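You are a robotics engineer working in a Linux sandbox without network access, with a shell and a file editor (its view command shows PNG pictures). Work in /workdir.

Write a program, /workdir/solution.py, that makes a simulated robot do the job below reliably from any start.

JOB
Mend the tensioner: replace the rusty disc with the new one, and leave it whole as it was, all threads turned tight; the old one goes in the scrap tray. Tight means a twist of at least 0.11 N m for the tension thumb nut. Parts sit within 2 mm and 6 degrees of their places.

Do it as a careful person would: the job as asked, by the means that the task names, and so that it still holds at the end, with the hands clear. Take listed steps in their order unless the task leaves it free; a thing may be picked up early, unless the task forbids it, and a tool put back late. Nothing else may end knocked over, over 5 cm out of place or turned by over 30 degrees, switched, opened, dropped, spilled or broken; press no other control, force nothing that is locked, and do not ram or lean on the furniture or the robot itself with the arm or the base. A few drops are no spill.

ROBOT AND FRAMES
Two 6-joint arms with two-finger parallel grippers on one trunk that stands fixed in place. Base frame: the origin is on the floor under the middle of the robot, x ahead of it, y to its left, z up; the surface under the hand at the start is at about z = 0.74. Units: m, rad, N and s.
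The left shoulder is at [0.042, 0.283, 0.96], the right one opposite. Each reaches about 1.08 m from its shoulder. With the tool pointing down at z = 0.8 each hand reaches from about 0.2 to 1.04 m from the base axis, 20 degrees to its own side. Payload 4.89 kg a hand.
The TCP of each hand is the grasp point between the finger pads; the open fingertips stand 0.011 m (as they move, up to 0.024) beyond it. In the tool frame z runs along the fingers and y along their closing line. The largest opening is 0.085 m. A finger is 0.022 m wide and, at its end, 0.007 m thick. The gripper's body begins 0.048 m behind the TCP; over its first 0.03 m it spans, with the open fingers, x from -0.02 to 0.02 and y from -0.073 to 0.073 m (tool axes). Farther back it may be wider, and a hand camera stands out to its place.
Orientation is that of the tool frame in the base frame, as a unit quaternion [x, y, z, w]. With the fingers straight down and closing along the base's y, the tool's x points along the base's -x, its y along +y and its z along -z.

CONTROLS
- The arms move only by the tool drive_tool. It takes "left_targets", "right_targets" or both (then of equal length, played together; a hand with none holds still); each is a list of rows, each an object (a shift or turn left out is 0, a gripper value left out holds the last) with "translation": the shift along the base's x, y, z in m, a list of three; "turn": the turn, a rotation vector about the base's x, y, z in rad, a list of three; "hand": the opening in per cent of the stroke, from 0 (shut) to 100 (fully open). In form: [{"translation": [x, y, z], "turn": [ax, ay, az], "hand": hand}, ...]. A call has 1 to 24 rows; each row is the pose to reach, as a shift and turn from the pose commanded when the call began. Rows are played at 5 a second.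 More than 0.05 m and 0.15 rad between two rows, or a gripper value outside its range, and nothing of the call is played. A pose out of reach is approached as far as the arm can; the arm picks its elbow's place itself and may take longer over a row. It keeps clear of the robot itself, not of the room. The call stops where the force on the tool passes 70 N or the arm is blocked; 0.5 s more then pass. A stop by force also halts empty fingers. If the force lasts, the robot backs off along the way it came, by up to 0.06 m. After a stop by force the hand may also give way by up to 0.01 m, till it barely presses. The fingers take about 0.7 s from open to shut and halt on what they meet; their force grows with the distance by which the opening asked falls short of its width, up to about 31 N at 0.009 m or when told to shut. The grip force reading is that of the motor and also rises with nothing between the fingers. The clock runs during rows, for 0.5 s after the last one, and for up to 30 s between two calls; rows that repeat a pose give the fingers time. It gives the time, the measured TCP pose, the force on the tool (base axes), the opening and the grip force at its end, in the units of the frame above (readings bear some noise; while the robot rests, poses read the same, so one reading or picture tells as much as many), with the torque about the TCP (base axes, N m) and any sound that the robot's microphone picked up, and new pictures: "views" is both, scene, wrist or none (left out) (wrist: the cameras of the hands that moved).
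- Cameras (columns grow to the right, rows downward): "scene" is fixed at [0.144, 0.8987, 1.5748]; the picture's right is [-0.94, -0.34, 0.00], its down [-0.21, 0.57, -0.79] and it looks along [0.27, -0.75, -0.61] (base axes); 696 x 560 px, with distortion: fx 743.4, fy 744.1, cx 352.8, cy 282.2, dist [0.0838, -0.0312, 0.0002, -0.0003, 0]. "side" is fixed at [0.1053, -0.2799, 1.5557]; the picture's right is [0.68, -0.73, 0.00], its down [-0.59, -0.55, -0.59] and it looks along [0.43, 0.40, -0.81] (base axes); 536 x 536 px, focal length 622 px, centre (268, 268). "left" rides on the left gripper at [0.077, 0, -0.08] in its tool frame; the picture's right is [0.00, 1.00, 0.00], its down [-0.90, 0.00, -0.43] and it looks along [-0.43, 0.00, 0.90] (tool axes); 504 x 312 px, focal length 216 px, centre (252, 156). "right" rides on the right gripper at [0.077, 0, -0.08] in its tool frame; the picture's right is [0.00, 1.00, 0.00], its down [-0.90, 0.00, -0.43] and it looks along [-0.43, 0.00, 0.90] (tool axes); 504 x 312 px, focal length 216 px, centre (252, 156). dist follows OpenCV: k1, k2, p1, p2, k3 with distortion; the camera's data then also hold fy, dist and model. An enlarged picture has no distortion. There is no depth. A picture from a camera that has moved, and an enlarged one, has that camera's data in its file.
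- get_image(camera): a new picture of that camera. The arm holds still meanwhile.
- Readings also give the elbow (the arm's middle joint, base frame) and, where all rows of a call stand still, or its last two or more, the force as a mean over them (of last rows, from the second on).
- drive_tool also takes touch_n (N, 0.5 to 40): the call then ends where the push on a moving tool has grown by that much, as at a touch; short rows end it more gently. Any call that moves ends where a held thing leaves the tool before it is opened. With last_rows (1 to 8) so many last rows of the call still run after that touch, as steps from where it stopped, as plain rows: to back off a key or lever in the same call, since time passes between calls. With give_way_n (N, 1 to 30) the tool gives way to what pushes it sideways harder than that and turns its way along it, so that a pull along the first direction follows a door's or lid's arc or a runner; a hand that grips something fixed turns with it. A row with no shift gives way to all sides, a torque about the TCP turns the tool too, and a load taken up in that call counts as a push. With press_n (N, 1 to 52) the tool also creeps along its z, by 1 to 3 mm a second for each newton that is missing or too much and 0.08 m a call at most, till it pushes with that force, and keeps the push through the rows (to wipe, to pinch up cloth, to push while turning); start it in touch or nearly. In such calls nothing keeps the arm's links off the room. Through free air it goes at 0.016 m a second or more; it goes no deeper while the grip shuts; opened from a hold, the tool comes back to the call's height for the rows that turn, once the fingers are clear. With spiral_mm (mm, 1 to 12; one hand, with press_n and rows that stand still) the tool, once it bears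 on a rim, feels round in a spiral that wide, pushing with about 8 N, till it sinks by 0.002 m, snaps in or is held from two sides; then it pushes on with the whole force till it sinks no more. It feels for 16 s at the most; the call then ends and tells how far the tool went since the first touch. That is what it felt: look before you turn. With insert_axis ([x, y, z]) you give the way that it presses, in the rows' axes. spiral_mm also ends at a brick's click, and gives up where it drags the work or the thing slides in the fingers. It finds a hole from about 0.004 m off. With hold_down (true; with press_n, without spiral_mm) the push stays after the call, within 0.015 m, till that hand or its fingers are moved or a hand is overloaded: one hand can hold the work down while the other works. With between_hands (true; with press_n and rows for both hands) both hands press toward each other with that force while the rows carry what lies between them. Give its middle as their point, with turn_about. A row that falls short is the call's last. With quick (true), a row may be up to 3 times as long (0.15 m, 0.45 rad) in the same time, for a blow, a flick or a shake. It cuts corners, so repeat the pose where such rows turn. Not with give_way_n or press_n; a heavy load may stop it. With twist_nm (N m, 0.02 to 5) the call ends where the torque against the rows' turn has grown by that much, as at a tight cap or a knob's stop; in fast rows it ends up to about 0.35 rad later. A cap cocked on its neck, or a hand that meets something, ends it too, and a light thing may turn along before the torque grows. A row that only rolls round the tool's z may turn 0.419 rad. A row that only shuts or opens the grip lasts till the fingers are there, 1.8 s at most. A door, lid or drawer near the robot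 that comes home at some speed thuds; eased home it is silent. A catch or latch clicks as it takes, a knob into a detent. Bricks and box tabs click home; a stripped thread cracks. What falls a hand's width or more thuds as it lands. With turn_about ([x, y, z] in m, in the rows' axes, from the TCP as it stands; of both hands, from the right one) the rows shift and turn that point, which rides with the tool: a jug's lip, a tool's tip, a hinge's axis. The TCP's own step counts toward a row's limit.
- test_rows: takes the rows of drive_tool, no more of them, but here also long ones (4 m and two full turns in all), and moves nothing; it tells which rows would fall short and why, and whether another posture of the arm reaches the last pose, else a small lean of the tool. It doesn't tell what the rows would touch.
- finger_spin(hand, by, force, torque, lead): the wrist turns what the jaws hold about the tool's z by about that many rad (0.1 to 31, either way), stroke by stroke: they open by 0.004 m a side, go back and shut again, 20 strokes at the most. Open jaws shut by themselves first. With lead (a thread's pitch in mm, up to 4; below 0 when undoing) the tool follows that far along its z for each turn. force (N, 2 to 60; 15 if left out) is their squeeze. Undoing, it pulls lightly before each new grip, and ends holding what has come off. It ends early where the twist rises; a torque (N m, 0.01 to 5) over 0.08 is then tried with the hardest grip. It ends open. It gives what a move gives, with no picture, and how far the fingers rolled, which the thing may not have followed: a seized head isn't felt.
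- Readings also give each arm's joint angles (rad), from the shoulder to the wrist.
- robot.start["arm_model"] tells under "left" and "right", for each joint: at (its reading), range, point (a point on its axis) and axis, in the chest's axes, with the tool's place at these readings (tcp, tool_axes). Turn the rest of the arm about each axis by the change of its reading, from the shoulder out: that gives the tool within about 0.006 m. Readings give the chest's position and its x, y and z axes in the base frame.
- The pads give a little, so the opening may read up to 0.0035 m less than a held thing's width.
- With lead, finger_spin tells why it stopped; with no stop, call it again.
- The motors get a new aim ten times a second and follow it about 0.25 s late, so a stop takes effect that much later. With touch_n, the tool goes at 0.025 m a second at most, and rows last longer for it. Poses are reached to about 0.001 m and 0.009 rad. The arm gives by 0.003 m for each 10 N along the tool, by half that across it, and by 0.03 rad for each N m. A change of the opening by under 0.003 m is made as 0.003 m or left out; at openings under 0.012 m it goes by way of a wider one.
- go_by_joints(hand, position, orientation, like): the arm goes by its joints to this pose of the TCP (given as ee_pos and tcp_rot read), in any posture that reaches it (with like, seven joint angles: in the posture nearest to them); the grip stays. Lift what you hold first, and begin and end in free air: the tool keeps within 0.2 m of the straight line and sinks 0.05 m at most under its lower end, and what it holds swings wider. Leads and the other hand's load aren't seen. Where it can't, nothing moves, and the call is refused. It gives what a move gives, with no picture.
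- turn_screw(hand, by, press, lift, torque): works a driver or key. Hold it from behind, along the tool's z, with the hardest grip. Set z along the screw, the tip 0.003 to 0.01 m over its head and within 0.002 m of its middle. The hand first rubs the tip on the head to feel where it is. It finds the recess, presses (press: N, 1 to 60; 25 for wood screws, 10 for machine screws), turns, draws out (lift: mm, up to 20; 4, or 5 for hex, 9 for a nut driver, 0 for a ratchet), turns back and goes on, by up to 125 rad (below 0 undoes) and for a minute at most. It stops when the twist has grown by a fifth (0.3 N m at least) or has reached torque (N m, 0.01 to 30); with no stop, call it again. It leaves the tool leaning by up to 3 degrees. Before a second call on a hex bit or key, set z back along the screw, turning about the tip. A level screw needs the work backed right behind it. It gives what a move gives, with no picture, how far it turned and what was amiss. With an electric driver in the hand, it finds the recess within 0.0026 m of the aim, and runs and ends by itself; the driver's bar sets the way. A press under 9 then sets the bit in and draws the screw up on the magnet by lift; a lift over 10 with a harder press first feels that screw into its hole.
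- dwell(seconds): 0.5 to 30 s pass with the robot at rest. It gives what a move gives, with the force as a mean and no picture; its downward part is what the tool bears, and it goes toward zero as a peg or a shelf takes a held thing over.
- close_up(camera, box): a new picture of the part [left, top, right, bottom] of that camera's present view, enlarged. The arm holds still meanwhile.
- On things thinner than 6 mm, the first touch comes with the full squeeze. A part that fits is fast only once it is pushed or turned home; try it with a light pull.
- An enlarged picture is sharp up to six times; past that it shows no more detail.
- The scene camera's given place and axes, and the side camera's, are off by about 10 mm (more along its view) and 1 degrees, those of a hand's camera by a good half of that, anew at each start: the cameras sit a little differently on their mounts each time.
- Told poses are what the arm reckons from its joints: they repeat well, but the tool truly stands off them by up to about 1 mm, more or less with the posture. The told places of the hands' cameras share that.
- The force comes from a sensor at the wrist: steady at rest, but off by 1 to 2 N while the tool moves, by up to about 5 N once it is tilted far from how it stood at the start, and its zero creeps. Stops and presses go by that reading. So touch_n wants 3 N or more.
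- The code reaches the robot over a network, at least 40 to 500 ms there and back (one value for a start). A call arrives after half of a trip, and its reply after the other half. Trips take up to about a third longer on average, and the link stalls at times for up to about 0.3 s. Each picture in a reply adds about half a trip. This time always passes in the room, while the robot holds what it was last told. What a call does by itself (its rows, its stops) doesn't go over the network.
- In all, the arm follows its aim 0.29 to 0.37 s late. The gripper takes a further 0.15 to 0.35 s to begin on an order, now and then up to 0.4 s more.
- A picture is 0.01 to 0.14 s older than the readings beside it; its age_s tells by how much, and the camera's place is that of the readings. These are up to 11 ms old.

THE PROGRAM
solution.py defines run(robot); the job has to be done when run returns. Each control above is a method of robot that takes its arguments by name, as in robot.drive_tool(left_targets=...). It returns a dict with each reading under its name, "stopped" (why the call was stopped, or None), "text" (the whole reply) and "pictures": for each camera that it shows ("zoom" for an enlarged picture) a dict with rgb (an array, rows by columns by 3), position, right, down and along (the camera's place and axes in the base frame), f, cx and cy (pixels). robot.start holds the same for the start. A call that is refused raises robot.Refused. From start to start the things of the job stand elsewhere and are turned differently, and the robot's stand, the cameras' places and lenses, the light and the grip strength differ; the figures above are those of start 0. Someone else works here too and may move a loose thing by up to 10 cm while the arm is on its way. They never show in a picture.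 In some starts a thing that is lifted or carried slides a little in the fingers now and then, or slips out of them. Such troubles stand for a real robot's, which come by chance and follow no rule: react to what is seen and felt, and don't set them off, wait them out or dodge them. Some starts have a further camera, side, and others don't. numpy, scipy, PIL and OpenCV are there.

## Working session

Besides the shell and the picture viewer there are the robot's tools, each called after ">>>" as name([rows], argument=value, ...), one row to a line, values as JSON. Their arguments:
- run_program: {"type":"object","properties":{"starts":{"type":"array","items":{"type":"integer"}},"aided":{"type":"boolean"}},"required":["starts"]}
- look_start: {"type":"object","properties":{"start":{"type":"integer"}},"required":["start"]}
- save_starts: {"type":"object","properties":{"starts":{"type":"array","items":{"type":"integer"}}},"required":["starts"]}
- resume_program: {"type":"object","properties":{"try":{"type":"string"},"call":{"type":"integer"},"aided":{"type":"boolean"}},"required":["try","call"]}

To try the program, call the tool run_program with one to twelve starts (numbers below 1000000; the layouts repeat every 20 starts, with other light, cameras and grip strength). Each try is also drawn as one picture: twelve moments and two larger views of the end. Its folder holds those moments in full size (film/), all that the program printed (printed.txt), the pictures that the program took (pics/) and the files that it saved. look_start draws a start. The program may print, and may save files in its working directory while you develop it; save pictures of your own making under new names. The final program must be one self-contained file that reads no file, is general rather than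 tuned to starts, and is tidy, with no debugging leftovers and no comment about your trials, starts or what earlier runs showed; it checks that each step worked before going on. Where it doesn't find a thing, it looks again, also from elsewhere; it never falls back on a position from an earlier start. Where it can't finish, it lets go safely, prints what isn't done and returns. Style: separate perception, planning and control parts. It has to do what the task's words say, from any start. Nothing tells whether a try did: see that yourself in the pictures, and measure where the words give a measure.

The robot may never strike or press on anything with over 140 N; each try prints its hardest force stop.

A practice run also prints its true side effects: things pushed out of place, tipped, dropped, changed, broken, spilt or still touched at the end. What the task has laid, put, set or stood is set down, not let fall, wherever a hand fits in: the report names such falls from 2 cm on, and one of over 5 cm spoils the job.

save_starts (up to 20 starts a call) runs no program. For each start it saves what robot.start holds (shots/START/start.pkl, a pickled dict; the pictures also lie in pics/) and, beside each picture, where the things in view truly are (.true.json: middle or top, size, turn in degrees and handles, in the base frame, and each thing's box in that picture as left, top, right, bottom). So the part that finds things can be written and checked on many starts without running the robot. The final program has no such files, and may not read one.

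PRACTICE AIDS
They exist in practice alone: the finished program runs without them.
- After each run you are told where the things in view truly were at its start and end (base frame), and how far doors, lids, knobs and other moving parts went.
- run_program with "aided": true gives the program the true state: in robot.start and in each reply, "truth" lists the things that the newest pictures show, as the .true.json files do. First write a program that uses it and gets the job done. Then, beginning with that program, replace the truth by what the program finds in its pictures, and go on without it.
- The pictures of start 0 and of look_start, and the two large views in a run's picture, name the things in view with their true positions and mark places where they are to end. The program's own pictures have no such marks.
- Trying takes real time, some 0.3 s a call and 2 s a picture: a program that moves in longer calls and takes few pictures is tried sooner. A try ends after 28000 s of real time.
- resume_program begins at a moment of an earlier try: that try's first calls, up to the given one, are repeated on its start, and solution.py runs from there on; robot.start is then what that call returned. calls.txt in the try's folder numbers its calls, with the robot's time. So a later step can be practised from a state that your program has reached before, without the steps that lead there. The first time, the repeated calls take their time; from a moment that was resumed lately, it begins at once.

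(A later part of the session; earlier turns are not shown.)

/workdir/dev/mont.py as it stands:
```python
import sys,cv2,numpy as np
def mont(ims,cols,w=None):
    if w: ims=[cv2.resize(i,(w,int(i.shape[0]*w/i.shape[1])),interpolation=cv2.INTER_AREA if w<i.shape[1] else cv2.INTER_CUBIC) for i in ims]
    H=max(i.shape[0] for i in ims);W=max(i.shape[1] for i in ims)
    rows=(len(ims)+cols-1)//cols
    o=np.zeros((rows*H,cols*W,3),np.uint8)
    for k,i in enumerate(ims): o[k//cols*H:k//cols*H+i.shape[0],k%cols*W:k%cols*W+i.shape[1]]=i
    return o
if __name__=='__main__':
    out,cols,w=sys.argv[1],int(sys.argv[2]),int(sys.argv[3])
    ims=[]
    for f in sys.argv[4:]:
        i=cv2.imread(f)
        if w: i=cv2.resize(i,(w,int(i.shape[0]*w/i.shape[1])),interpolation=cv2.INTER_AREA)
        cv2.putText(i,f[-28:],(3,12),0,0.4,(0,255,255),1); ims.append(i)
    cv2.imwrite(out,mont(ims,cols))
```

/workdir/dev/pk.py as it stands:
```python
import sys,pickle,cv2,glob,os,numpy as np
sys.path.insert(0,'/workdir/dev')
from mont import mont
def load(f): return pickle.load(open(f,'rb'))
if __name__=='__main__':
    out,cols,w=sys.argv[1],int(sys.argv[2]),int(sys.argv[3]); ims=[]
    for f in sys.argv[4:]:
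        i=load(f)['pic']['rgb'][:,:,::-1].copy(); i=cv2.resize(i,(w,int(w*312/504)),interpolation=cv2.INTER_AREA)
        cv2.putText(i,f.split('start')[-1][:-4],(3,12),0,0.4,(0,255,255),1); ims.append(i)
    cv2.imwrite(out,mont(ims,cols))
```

View /workdir/dev/m1.png

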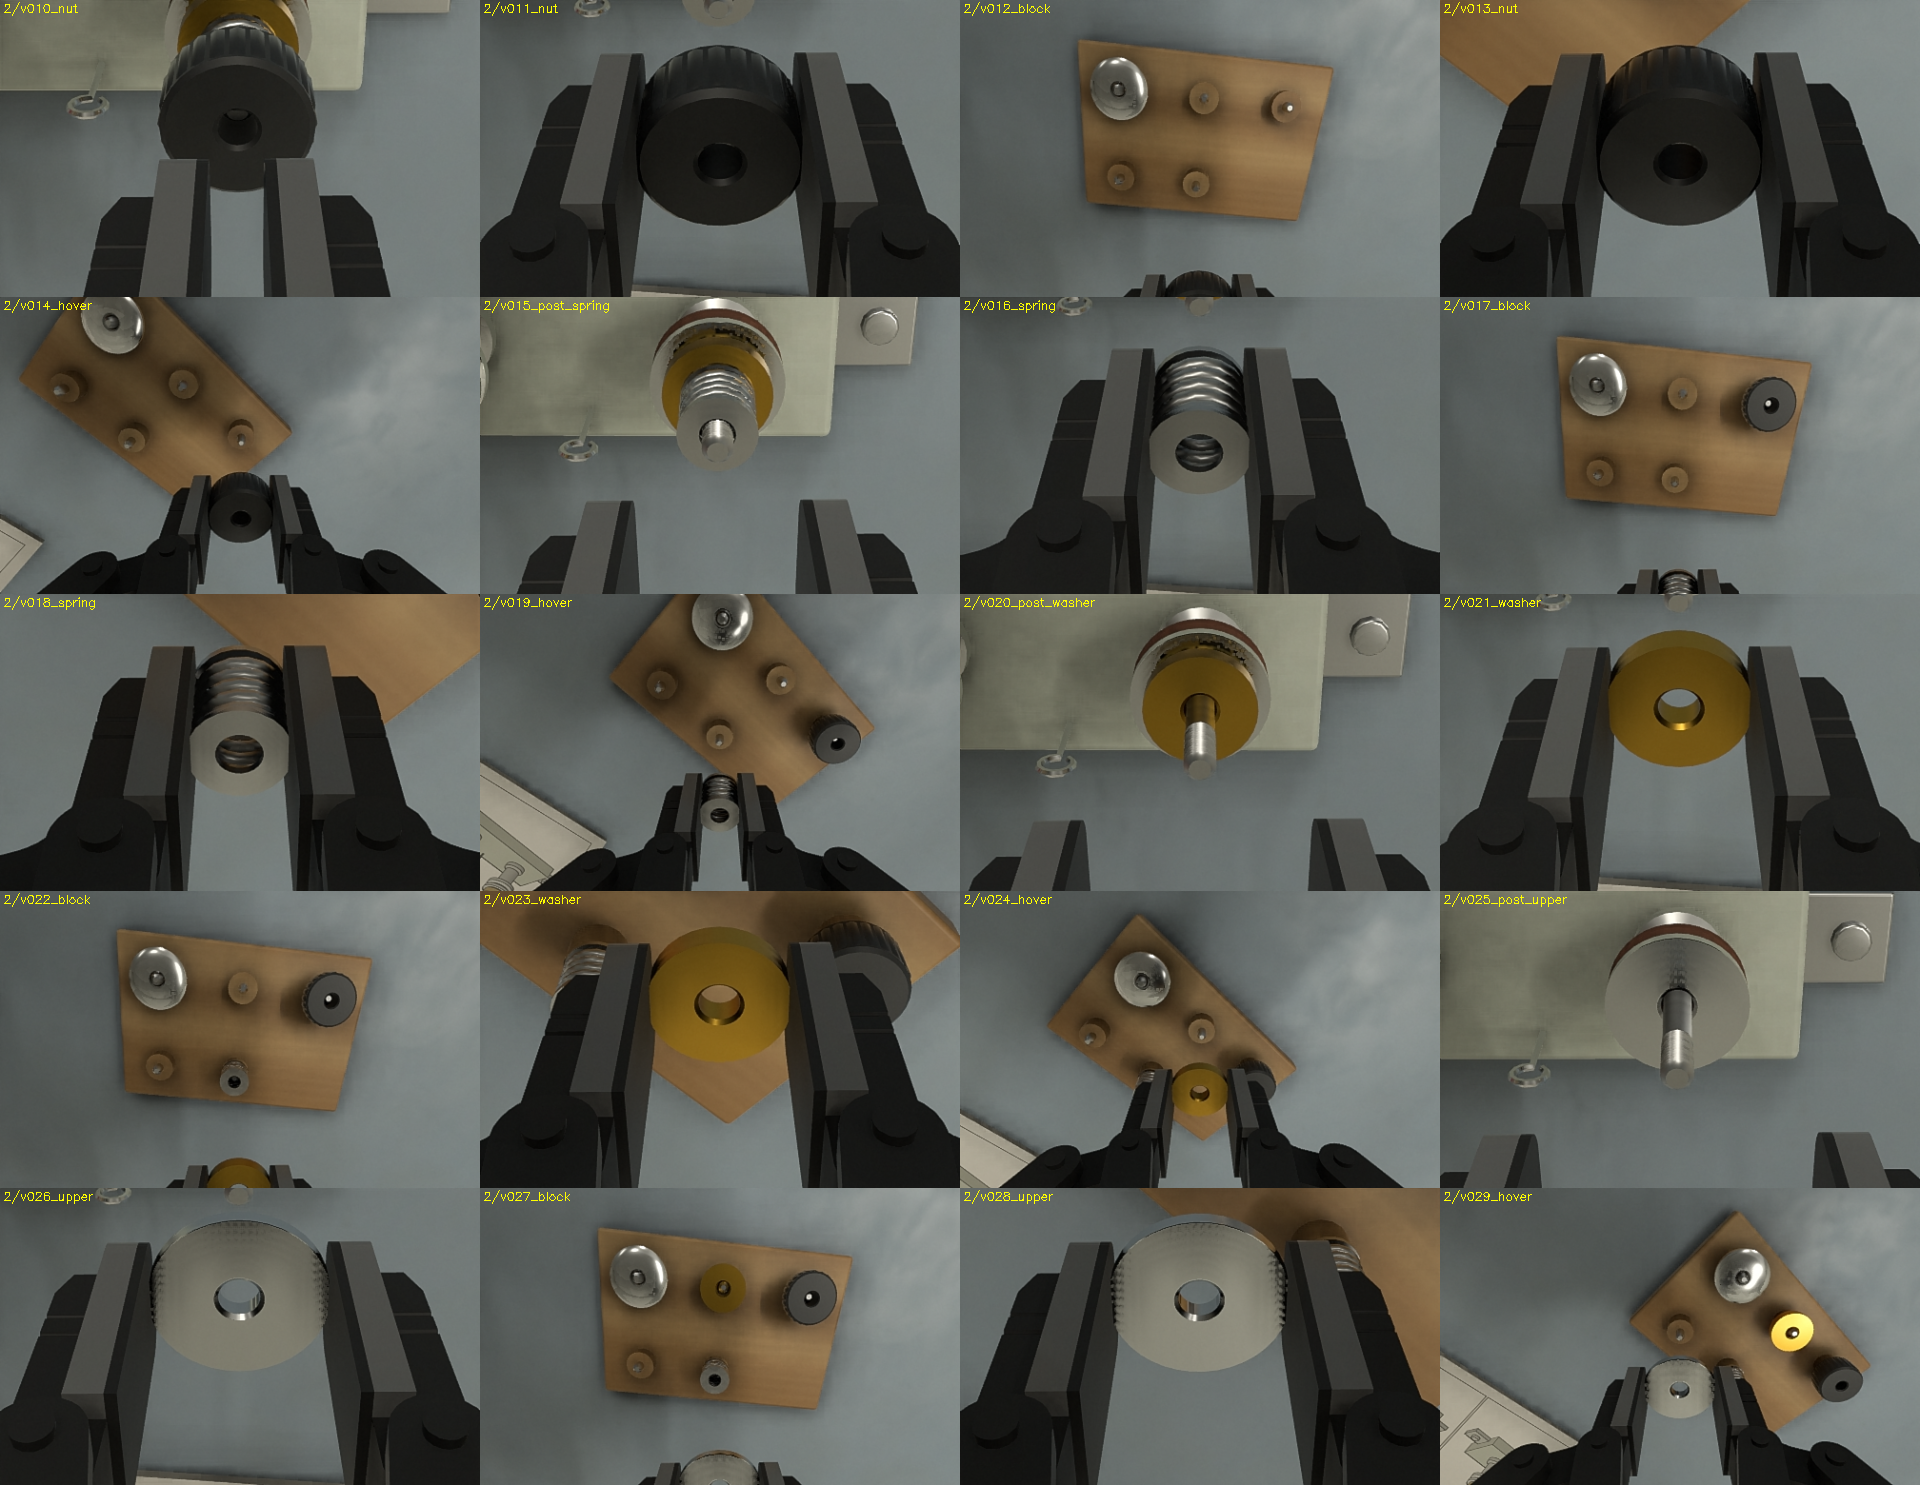

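View /workdir/dev/m2.png

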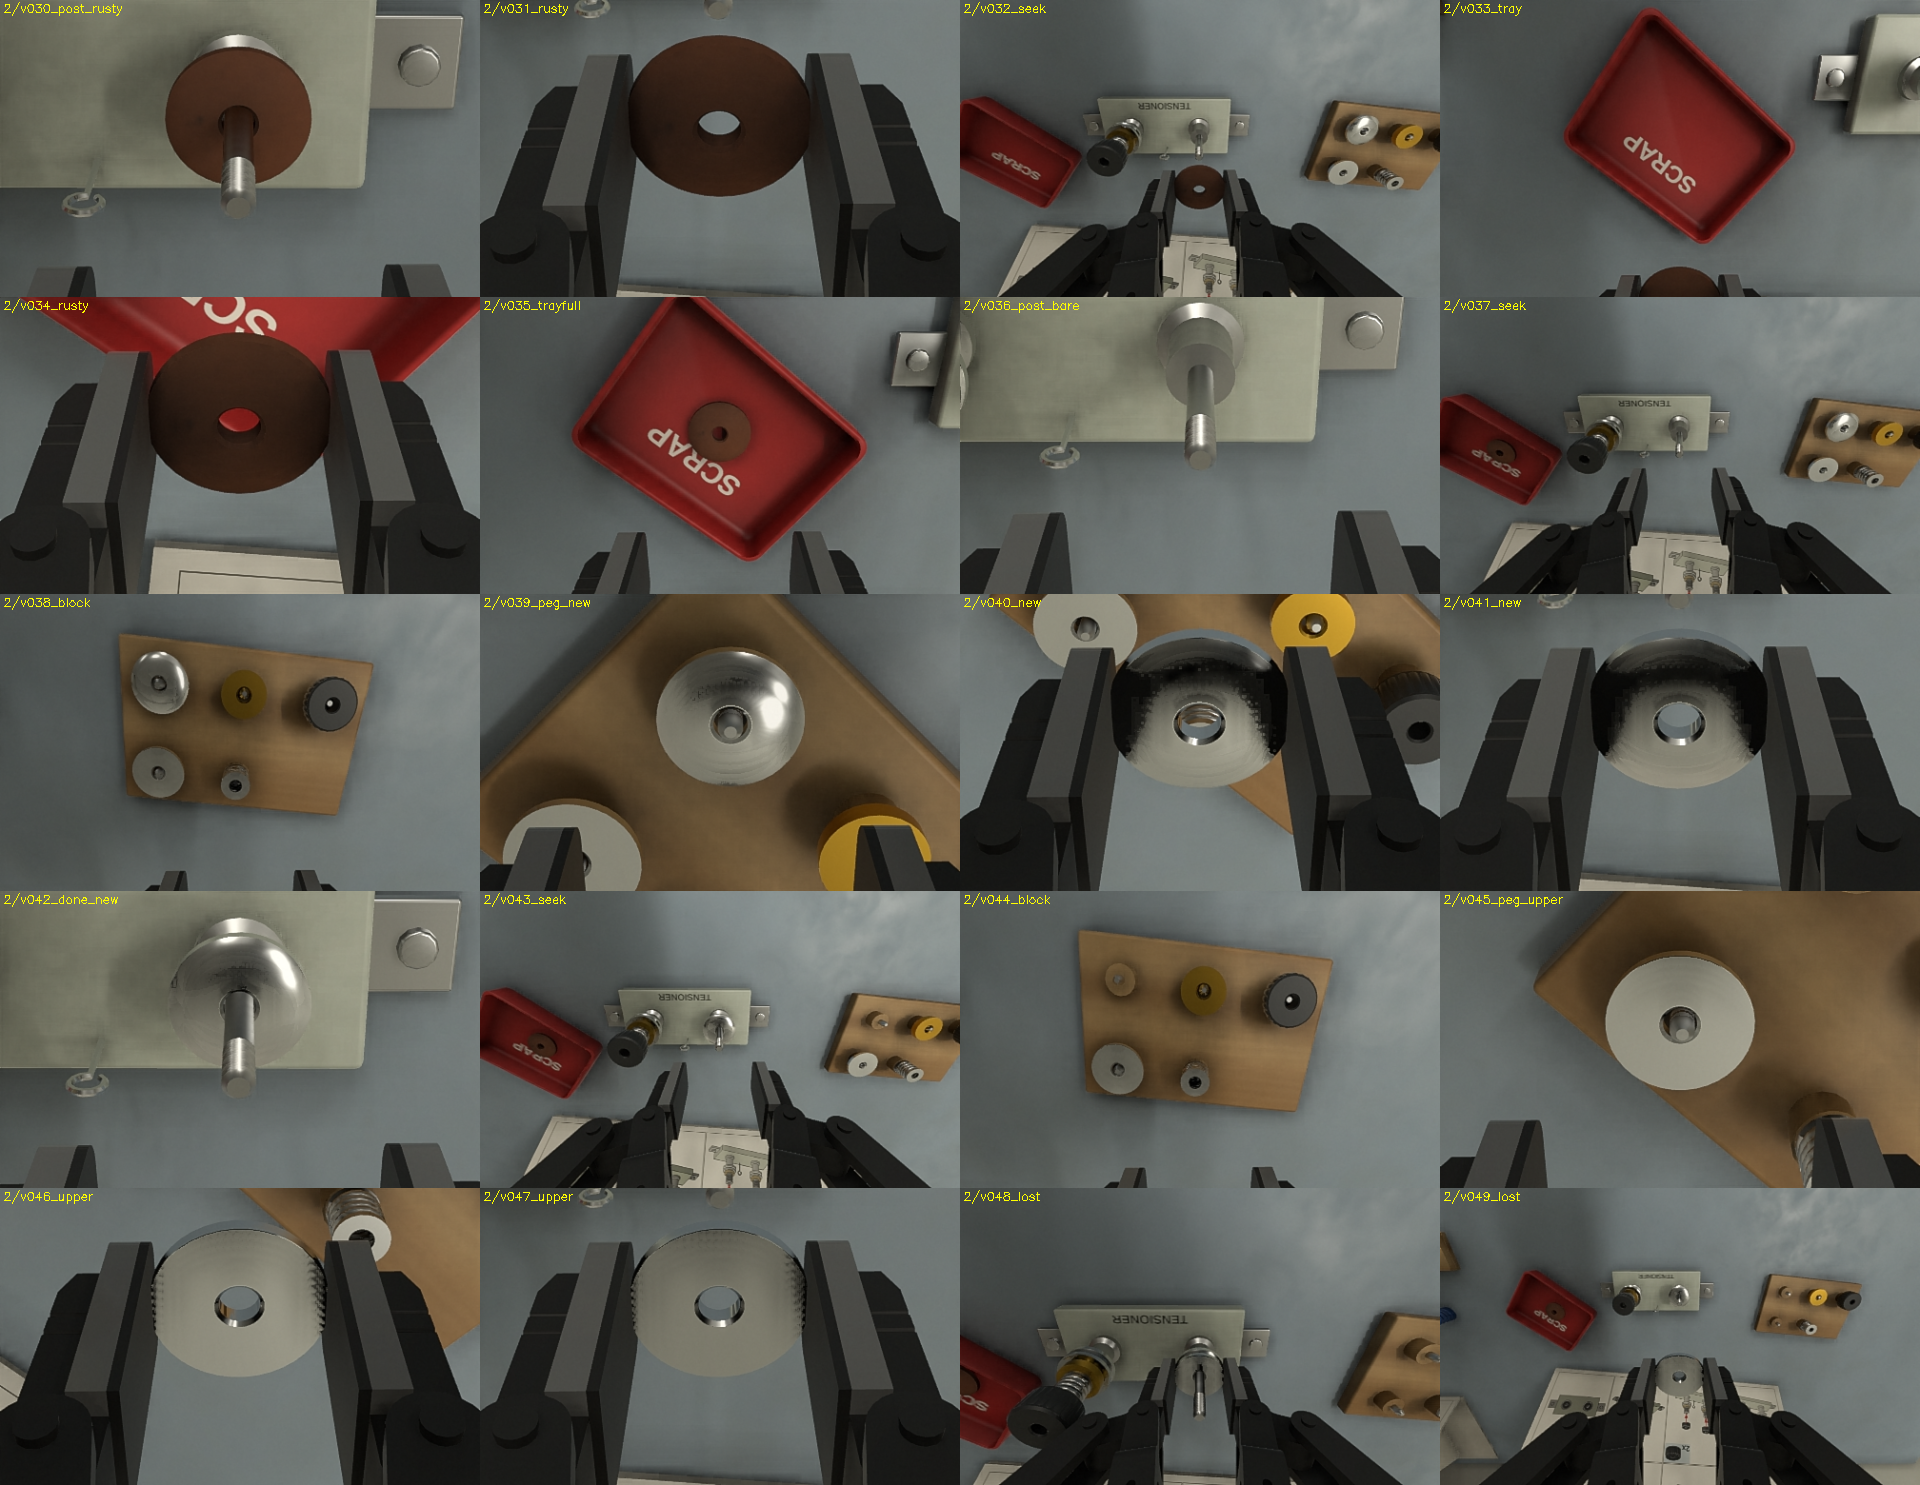

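```bash
cd /workdir; cat > /tmp/a.py <<'E'
import sys,pickle,numpy as np,glob
sys.path.insert(0,'dev')
from pk import load
from scipy.spatial.transform import Rotation as Rot
np.set_printoptions(precision=4,suppress=True,linewidth=200)
d=load('runs/010_start3/v003_cal.pkl'); print({k:v for k,v in d['pic'].items() if k!='rgb'},d['pic']['rgb'].shape,d['pos'],d['quat'])
for s in range(20):
    st=pickle.load(open(f'shots/{s}/start.pkl','rb')); p=st['pictures']['left']
    R=Rot.from_quat(st['left_tcp_rot']).inv()
    print(s,p['rgb'].shape,R.apply(np.array(p['position'])-st['left_ee_pos']),R.apply(p['along']),R.apply(p['right']),{k:v for k,v in p.items() if k not in('rgb','position','right','down','along')})
print(st.keys())
E
python3 /tmp/a.py; grep -h "inhand\|bottom" runs/007_start2/printed.txt | head -50
```

```text
{'position': array([0.5451, 0.055 , 1.04  ]), 'right': array([ 0.963 ,  0.2694, -0.0026]), 'down': array([ 0.2442, -0.8692,  0.43  ]), 'along': array([ 0.1136, -0.4147, -0.9029]), 'f': 634.5, 'cx': 246.1, 'cy': 238.4, 'age_s': 0.045} (312, 504, 3) [ 0.565  -0.0199  0.9602] [ 0.604  0.797 -0.001  0.   ]
0 (312, 504, 3) [ 0.0761  0.0001 -0.0799] [-0.4316 -0.0007  0.902 ] [-0.0002  1.      0.0007] {'f': 215.6, 'cx': 252.0, 'cy': 156.0, 'age_s': 0.051}
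1 (312, 504, 3) [ 0.0763  0.0001 -0.0798] [-0.4304  0.0012  0.9026] [ 0.0006  1.     -0.001 ] {'f': 215.6, 'cx': 252.0, 'cy': 156.0, 'age_s': 0.041}
2 (312, 504, 3) [ 0.0761 -0.0009 -0.0797] [-0.4318 -0.0011  0.902 ] [0.0002 1.     0.0013] {'f': 215.6, 'cx': 252.0, 'cy': 156.0, 'age_s': 0.099}
3 (312, 504, 3) [ 0.0758  0.0005 -0.0798] [-0.4298  0.      0.9029] [-0.0018  1.     -0.0009] {'f': 215.6, 'cx': 252.0, 'cy': 156.0, 'age_s': 0.033}
4 (312, 504, 3) [ 0.078  -0.0003 -0.0797] [-0.429  -0.0013  0.9033] [0.0007 1.     0.0017] {'f': 215.6, 'cx': 252.0, 'cy': 156.0, 'age_s': 0.103}
5 (312, 504, 3) [ 0.0781  0.0004 -0.0799] [-0.4301  0.0011  0.9027] [ 0.0008  1.     -0.0008] {'f': 215.6, 'cx': 252.0, 'cy': 156.0, 'age_s': 0.029}
6 (312, 504, 3) [ 0.078  -0.0001 -0.08  ] [-0.4298  0.0002  0.9029] [-0.      1.     -0.0003] {'f': 215.6, 'cx': 252.0, 'cy': 156.0, 'age_s': 0.028}
7 (312, 504, 3) [ 0.0761  0.0003 -0.0799] [-0.4306  0.0006  0.9025] [-0.0002  1.     -0.0006] {'f': 215.6, 'cx': 252.0, 'cy': 156.0, 'age_s': 0.038}
8 (312, 504, 3) [ 0.0744 -0.001  -0.0751] [-0.4313  0.001   0.9022] [ 0.0013  1.     -0.0004] {'f': 215.6, 'cx': 252.0, 'cy': 156.0, 'age_s': 0.034}
9 (312, 504, 3) [ 0.0764  0.0004 -0.0803] [-0.431   0.0005  0.9024] [-0.0001  1.     -0.0005] {'f': 215.6, 'cx': 252.0, 'cy': 156.0, 'age_s': 0.034}
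10 (312, 504, 3) [ 0.0771 -0.0012 -0.0801] [-0.4294  0.0007  0.9031] [ 0.0014  1.     -0.0001] {'f': 215.6, 'cx': 252.0, 'cy': 156.0, 'age_s': 0.096}
11 (312, 504, 3) [ 0.0764  0.0008 -0.0801] [-0.4308  0.0003  0.9024] [0.0012 1.     0.0003] {'f': 215.6, 'cx': 252.0, 'cy': 156.0, 'age_s': 0.042}
12 (312, 504, 3) [ 0.0763  0.0011 -0.0796] [-0.4307  0.      0.9025] [-0.0015  1.     -0.0007] {'f': 215.6, 'cx': 252.0, 'cy': 156.0, 'age_s': 0.045}
13 (312, 504, 3) [ 0.0765  0.001  -0.0803] [-0.4312  0.0006  0.9022] [ 0.0011  1.     -0.0002] {'f': 215.6, 'cx': 252.0, 'cy': 156.0, 'age_s': 0.038}
14 (312, 504, 3) [ 0.0762 -0.001  -0.0803] [-0.431   0.0007  0.9024] [-0.0004  1.     -0.001 ] {'f': 215.6, 'cx': 252.0, 'cy': 156.0, 'age_s': 0.036}
15 (312, 504, 3) [ 0.0778 -0.0004 -0.0803] [-0.4313  0.0017  0.9022] [ 0.0009  1.     -0.0015] {'f': 215.6, 'cx': 252.0, 'cy': 156.0, 'age_s': 0.031}
16 (312, 504, 3) [ 0.0778 -0.001  -0.08  ] [-0.4298 -0.0013  0.9029] [-0.0006  1.      0.0012] {'f': 215.6, 'cx': 252.0, 'cy': 156.0, 'age_s': 0.037}
17 (312, 504, 3) [ 0.0761  0.0008 -0.0799] [-0.4295  0.002   0.9031] [ 0.0006  1.     -0.0019] {'f': 215.6, 'cx': 252.0, 'cy': 156.0, 'age_s': 0.022}
18 (312, 504, 3) [ 0.0783  0.0003 -0.0798] [-0.4282 -0.0013  0.9036] [0.     1.     0.0013] {'f': 215.6, 'cx': 252.0, 'cy': 156.0, 'age_s': 0.037}
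19 (312, 504, 3) [ 0.0776 -0.0006 -0.0798] [-0.4301 -0.0023  0.9027] [-0.0008  1.      0.0022] {'f': 215.6, 'cx': 252.0, 'cy': 156.0, 'age_s': 0.016}
dict_keys(['stopped', 'text', 't', 'left_ee_pos', 'left_tcp_rot', 'left_force', 'left_torque', 'left_gripper_width', 'left_finger_force', 'left_joint angles', 'left_elbow', 'right_ee_pos', 'right_tcp_rot', 'right_force', 'right_torque', 'right_gripper_width', 'right_finger_force', 'right_joint angles', 'right_elbow', 'chest position', 'chest axes', 'pictures', 'arm_model'])
    inhand nut tension thumb nut [-1.1  0.1 13.2] tilt 1 w 0.026
    inhand nut tension thumb nut [-0.6 -1.  13.7] tilt 1 w 0.026
   bottom 0.7604
    inhand spring tension spring [ 0.2  0.1 15.9] tilt 0 w 0.016
    inhand spring tension spring [-0.1 -1.  15.9] tilt 0 w 0.0155
   bottom 0.7615
    inhand washer release washer [-0.4 -0.6 21.5] tilt 0 w 0.024
    inhand washer release washer [-0.3 -0.8 20.8] tilt 0 w 0.024
   bottom 0.7621
    inhand upper disc [ 0.4 -0.3 21.2] tilt 180 w 0.03
    inhand upper disc [ 0.7 -0.4 19.8] tilt 179 w 0.0295
   bottom 0.7611
    inhand rusty rusty disc [-0.1 -0.1 16.1] tilt 1 w 0.03
    inhand rusty rusty disc [-0.3  0.1 16. ] tilt 1 w 0.03
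    inhand new disc [-0.6 -0.8 16.6] tilt 0 w 0.0293
    inhand new disc [-0.6  0.  16.3] tilt 0 w 0.0293
   bottom 0.7761
    inhand upper disc [-0.8 -0.6 20.5] tilt 179 w 0.0295
    inhand upper disc [-1.6  0.4 20.1] tilt 179 w 0.0295
   bottom 0.8148
```

```bash
cd /workdir; cat > /tmp/a.py <<'E'
import sys,pickle,numpy as np,glob
sys.path.insert(0,'dev')
from pk import load
from scipy.spatial.transform import Rotation as Rot
np.set_printoptions(precision=6,suppress=True,linewidth=200)
for f in sorted(glob.glob('runs/010_start3/v*.pkl'))[:14]:
    d=load(f); p=d['pic']; R=Rot.from_quat(d['quat']).inv()
    print(f[-14:],(R.apply(np.array(p['position'])-d['pos'])*1000).round(2),R.apply(p['along']).round(4),R.apply(p['right']).round(4),p['f'],p['cx'],p['cy'],p['position'],p['along'])
print(d['truth'])
E
python3 /tmp/a.py; cat runs/010_start3/pics/*zoom*.json | head -40
```

```text
/v000_over.pkl [ 76.1   0.3 -80. ] [-0.43    0.0003  0.9028] [-0.0013  1.     -0.0009] 215.6 252.0 156.0 [0.404  0.0505 1.1797] [ 0.43    0.0003 -0.9028]
v001_overz.pkl [ 76.1   0.3 -80. ] [-0.43    0.0002  0.9028] [-0.0013  1.     -0.0008] 351.6 252.8 179.7 [0.404  0.0505 1.1797] [ 0.43    0.0002 -0.9028]
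3/v002_cal.pkl [ 75.9   0.6 -79.8] [-0.4301  0.      0.9028] [-0.0019  1.     -0.0007] 987.7 252.0 270.5 [ 0.489  -0.0198  1.0398] [ 0.4301 -0.     -0.9028]
3/v003_cal.pkl [ 77.39   0.97 -79.9 ] [-0.4289 -0.0013  0.9034] [-0.001  1.     0.001] 634.5 246.1 238.4 [0.5451 0.055  1.04  ] [ 0.1136 -0.4147 -0.9029]
3/v004_cal.pkl [ 77.12   1.2  -80.3 ] [-0.429  -0.0013  0.9033] [-0.0009  1.      0.0009] 424.4 242.2 130.4 [0.5452 0.0546 0.945 ] [ 0.1137 -0.4148 -0.9028]
3/v005_cal.pkl [ 76.13  -0.84 -80.21] [-0.43    0.001   0.9028] [-0.0014  1.0001 -0.0018] 425.7 262.9 130.3 [ 0.5453 -0.094   0.9451] [ 0.1145  0.4171 -0.9016]
3/v006_cal.pkl [ 76.32  -0.89 -79.91] [-0.4301  0.0007  0.9028] [-0.0016  1.     -0.0015] 639.1 260.9 240.5 [ 0.545  -0.094   1.0399] [ 0.1148  0.4171 -0.9016]
/v007_rust.pkl [ 75.86   0.67 -79.95] [-0.4291 -0.0008  0.9032] [-0.0014  1.      0.0003] 723.2 255.4 -30.2 [ 0.4491 -0.0197  0.9455] [ 0.4273  0.0037 -0.9041]
v008_block.pkl [ 75.96   0.56 -80.15] [-0.4293  0.0005  0.9031] [-0.0028  1.     -0.0019] 348.2 253.6 252.0 [0.5014 0.2097 0.9551] [ 0.4275  0.004  -0.904 ]
v009_hover.pkl [ 76.53   1.05 -79.82] [-0.4296  0.      0.903 ] [-0.0013  1.     -0.0005] 307.1 252.7 155.3 [0.4613 0.218  0.9203] [ 0.2995 -0.3033 -0.9046]
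3/v010_new.pkl [ 76.59   1.18 -80.12] [-0.4292 -0.0012  0.9032] [-0.0032  1.     -0.0002] 773.1 253.8 -25.1 [0.4611 0.2182 0.9505] [ 0.2992 -0.3031 -0.9048]
3/v011_new.pkl [ 75.82   0.44 -80.46] [-0.4286  0.0001  0.9035] [-0.0008  1.     -0.0006] 781.6 253.8 -25.3 [0.4885 0.0148 0.95  ] [ 0.434  -0.0025 -0.9009]
3/v012_new.pkl [ 76.72   1.12 -79.76] [-0.4311  0.0001  0.9023] [-0.0004  1.     -0.0003] 773.1 253.8 -25.1 [0.5073 0.2635 0.92  ] [ 0.3027 -0.3013 -0.9042]
v013_block.pkl [ 75.76   0.5  -80.05] [-0.4293  0.0013  0.9032] [-0.0014  1.     -0.0022] 348.5 252.8 252.2 [0.5017 0.2095 0.9556] [ 0.4275 -0.0004 -0.9041]
[{'name': 'disc', 'centre': [0.559, 0.21, 0.764], 'size': [0.03, 0.029, 0.004], 'yaw': -89.0, 'tilt': 0, 'foot_top_z': [0.762, 0.766]}, {'name': 'disc', 'centre': [0.565, 0.014, 0.783], 'size': [0.03, 0.029, 0.004], 'yaw': -90.0, 'tilt': 180, 'foot_top_z': [0.78, 0.785]}, {'name': 'release washer', 'centre': [0.565, 0.014, 0.788], 'size': [0.024, 0.023, 0.006], 'yaw': -90.0, 'tilt': 0, 'foot_top_z': [0.785, 0.791]}, {'name': 'tension spring', 'centre': [0.565, 0.014, 0.8], 'size': [0.016, 0.015, 0.018], 'yaw': -90.0, 'tilt': 0, 'foot_top_z': [0.791, 0.809]}, {'name': 'disc', 'centre': [0.565, -0.054, 0.778], 'size': [0.03, 0.029, 0.004], 'yaw': -90.0, 'tilt': 0, 'foot_top_z': [0.776, 0.78]}, {'name': 'disc', 'centre': [0.565, -0.054, 0.783], 'size': [0.03, 0.029, 0.004], 'yaw': -90.0, 'tilt': 180, 'foot_top_z': [0.78, 0.785]}, {'name': 'release washer', 'centre': [0.565, -0.054, 0.788], 'size': [0.024, 0.023, 0.006], 'yaw': -90.0, 'tilt': 0, 'foot_top_z': [0.785, 0.791]}, {'name': 'tension spring', 'centre': [0.565, -0.054, 0.8], 'size': [0.016, 0.015, 0.018], 'yaw': -90.0, 'tilt': 0, 'foot_top_z': [0.791, 0.809]}, {'name': 'tension thumb nut', 'centre':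 [0.565, 0.014, 0.816], 'size': [0.026, 0.025, 0.014], 'yaw': -90.0, 'tilt': 0, 'foot_top_z': [0.809, 0.823]}, {'name': 'tension thumb nut', 'centre': [0.565, -0.054, 0.816], 'size': [0.026, 0.025, 0.014], 'yaw': -90.0, 'tilt': 0, 'foot_top_z': [0.809, 0.823]}, {'name': 'rusty disc', 'centre': [0.565, 0.014, 0.778], 'size': [0.03, 0.029, 0.004], 'yaw': -90.0, 'tilt': 0, 'foot_top_z': [0.776, 0.78]}, {'name': 'scrap tray', 'top': [0.536, -0.223, 0.744], 'size': [0.104, 0.079], 'yaw': -75.0}, {'name': 'peg block', 'centre': [0.536, 0.209, 0.755], 'size': [0.14, 0.092, 0.03], 'yaw': -90.0, 'tilt': 0, 'foot_top_z': [0.74, 0.77]}, {'name': 'leaflet', 'centre': [0.798, -0.076, 0.873], 'size': [0.42, 0.193, 0.265], 'yaw': -100.0, 'tilt': 0, 'foot_top_z': [0.74, 1.005]}, {'name': 'eyelet anvil', 'centre': [0.51, -0.455, 0.76], 'size': [0.018, 0.018, 0.029], 'yaw': -90.0, 'tilt': 0, 'foot_top_z': [0.746, 0.775]}, {'name': 'eyelet anvil', 'centre': [0.51, -0.415, 0.76], 'size': [0.018, 0.018, 0.029], 'yaw': -90.0, 'tilt': 0, 'foot_top_z': [0.746, 0.775]}]
{"position": [0.404, 0.0505, 1.1797], "right": [0.0013, 1.0, 0.0008], "down": [0.9028, -0.0016, 0.43], "along": [0.43, 0.0002, -0.9028], "f": 351.6, "cx": 252.8, "cy": 179.7, "age_s": 0.052}{"position": [0.489, -0.0198, 1.0398], "right": [0.0019, 1.0, 0.0007], "down": [0.9028, -0.002, 0.4301], "along": [0.4301, -0.0, -0.9028], "f": 987.7, "cx": 252.0, "cy": 270.5, "age_s": 0.029}{"position": [0.5451, 0.055, 1.04], "right": [0.963, 0.2694, -0.0026], "down": [0.2442, -0.8692, 0.43], "along": [0.1136, -0.4147, -0.9029], "f": 634.5, "cx": 246.1, "cy": 238.4, "age_s": 0.045}{"position": [0.5452, 0.0546, 0.945], "right": [0.963, 0.2695, -0.0025], "down": [0.2444, -0.8691, 0.4301], "along": [0.1137, -0.4148, -0.9028], "f": 424.4, "cx":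 242.2, "cy": 130.4, "age_s": 0.047}{"position": [0.5453, -0.094, 0.9451], "right": [-0.9632, 0.269, 0.0022], "down": [0.2434, 0.8681, 0.4325], "along": [0.1145, 0.4171, -0.9016], "f": 425.7, "cx": 262.9, "cy": 130.3, "age_s": 0.023}{"position": [0.545, -0.094, 1.0399], "right": [-0.9631, 0.2692, 0.0019], "down": [0.2435, 0.8681, 0.4326], "along": [0.1148, 0.4171, -0.9016], "f": 639.1, "cx": 260.9, "cy": 240.5, "age_s": 0.025}{"position": [0.4491, -0.0197, 0.9455], "right": [-0.0006, 1.0, 0.0037], "down": [0.9041, -0.0011, 0.4273], "along": [0.4273, 0.0037, -0.9041], "f": 723.2, "cx": 255.4, "cy": -30.2, "age_s": 0.054}{"position": [0.5014, 0.2097, 0.9551], "right": [-0.0012, 1.0, 0.0039], "down": [0.904, -0.0005, 0.4276], "along": [0.4275, 0.004, -0.904], "f": 348.2, "cx": 253.6, "cy": 252.0, "age_s": 0.04}{"position": [0.4613, 0.218, 0.9203], "right": [0.7102, 0.704, -0.001], "down": [0.6371, -0.6422, 0.4262], "along": [0.2995, -0.3033, -0.9046], "f": 307.1, "cx": 252.7, "cy": 155.3, "age_s": 0.036}{"position": [0.4611, 0.2182, 0.9505], "right": [0.7097, 0.7045, -0.0013], "down": [0.6379, -0.6417, 0.4259], "along": [0.2992, -0.3031, -0.9048], "f": 773.1, "cx": 253.8, "cy": -25.1, "age_s": 0.044}{"position": [0.4885, 0.0148, 0.95], "right": [0.0068, 1.0, 0.0006], "down": [0.9009, -0.0064, 0.434], "along": [0.434, -0.0025, -0.9009], "f": 781.6, "cx": 253.8, "cy": -25.3, "age_s": 0.054}{"position": [0.5073, 0.2635, 0.92], "right": [0.7064, 0.7078, 0.0006], "down": [0.6398, -0.6389, 0.4271], "along": [0.3027, -0.3013, -0.9042], "f": 773.1, "cx": 253.8, "cy": -25.1, "age_s": 0.031}{"position": [0.5017, 0.2095, 0.9556], "right": [0.0054, 1.0, 0.0022], "down": [0.9041, -0.0058, 0.4275], "along": [0.4275, -0.0004, -0.9041], "f": 348.5, "cx": 252.8, "cy": 252.2, "age_s": 0.042}{"position":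 [0.5064, 0.2639, 0.9199], "right": [0.7097, 0.7045, -0.0005], "down": [0.6367, -0.6411, 0.4285], "along": [0.3016, -0.3044, -0.9036], "f": 307.1, "cx": 252.7, "cy": 156.7, "age_s": 0.052}{"position": [0.5058, 0.264, 0.95], "right": [0.7094, 0.7048, -0.0011], "down": [0.6373, -0.6408, 0.4282], "along": [0.3011, -0.3044, -0.9037], "f": 773.1, "cx": 253.8, "cy": -25.1, "age_s": 0.036}{"position": [0.4891, 0.0142, 0.9502], "right": [0.0036, 1.0, -0.0002], "down": [0.9037, -0.0031, 0.428], "along": [0.428, -0.0017, -0.9037], "f": 773.1, "cx": 253.8, "cy": -25.1, "age_s": 0.047}{"position": [0.4597, 0.2638, 0.9204], "right": [0.7068, 0.7074, 0.0037], "down": [0.6383, -0.64, 0.4276], "along": [0.3048, -0.2998, -0.904], "f": 773.1, "cx": 253.8, "cy": -25.1, "age_s": 0.047}{"position": [0.5006, 0.2092, 0.9548], "right": [0.0041, 1.0, 0.0051], "down": [0.9028, -0.0058, 0.43], "along": [0.43, 0.0029, -0.9028], "f": 348.2, "cx": 253.6, "cy": 252.0, "age_s": 0.041}{"position": [0.4607, 0.2634, 0.92], "right": [0.7083, 0.7059, -0.0011], "down": [0.6374, -0.6388, 0.431], "along": [0.3035, -0.3059, -0.9023], "f": 308.5, "cx": 252.0, "cy": 156.0, "age_s": 0.041}{"position": [0.4606, 0.2644, 0.9497], "right": [0.7082, 0.706, -0.0011], "down": [0.6376, -0.6388, 0.4306], "along": [0.3033, -0.3056, -0.9025], "f": 773.1, "cx": 253.8, "cy": -25.1, "age_s": 0.025}{"position": [0.4892, 0.014, 0.9497], "right": [-0.0005, 1.0, -0.0012], "down": [0.902, 0.001, 0.4317], "along": [0.4317, -0.0009, -0.902], "f": 781.6, "cx": 253.8, "cy": -25.3, "age_s": 0.025}{"position": [0.4608, 0.3093, 0.9202], "right": [0.7072, 0.707, 0.0036], "down": [0.6384, -0.6409, 0.4261], "along": [0.3036, -0.2991, -0.9046], "f": 773.1, "cx": 253.8, "cy": -25.1, "age_s": 0.025}
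```

```bash
cd /workdir; cat > /tmp/a.py <<'E'
import sys,pickle,numpy as np,glob,cv2
sys.path.insert(0,'dev')
from pk import load
from mont import mont
ims=[]
for f in ['runs/007_start2/v011_nut.pkl','runs/010_start4/v007_rust.pkl','runs/007_start1/v016_spring.pkl','runs/007_start1/v026_upper.pkl']:
    i=load(f)['pic']['rgb'][:,:,::-1].astype(float)/255
    i=(i**0.6*255).astype(np.uint8)
    ims.append(cv2.resize(i,None,fx=2,fy=2,interpolation=cv2.INTER_CUBIC))
cv2.imwrite('dev/m1.png',mont(ims,2))
E
python3 /tmp/a.py
```

```text
(no output)
```

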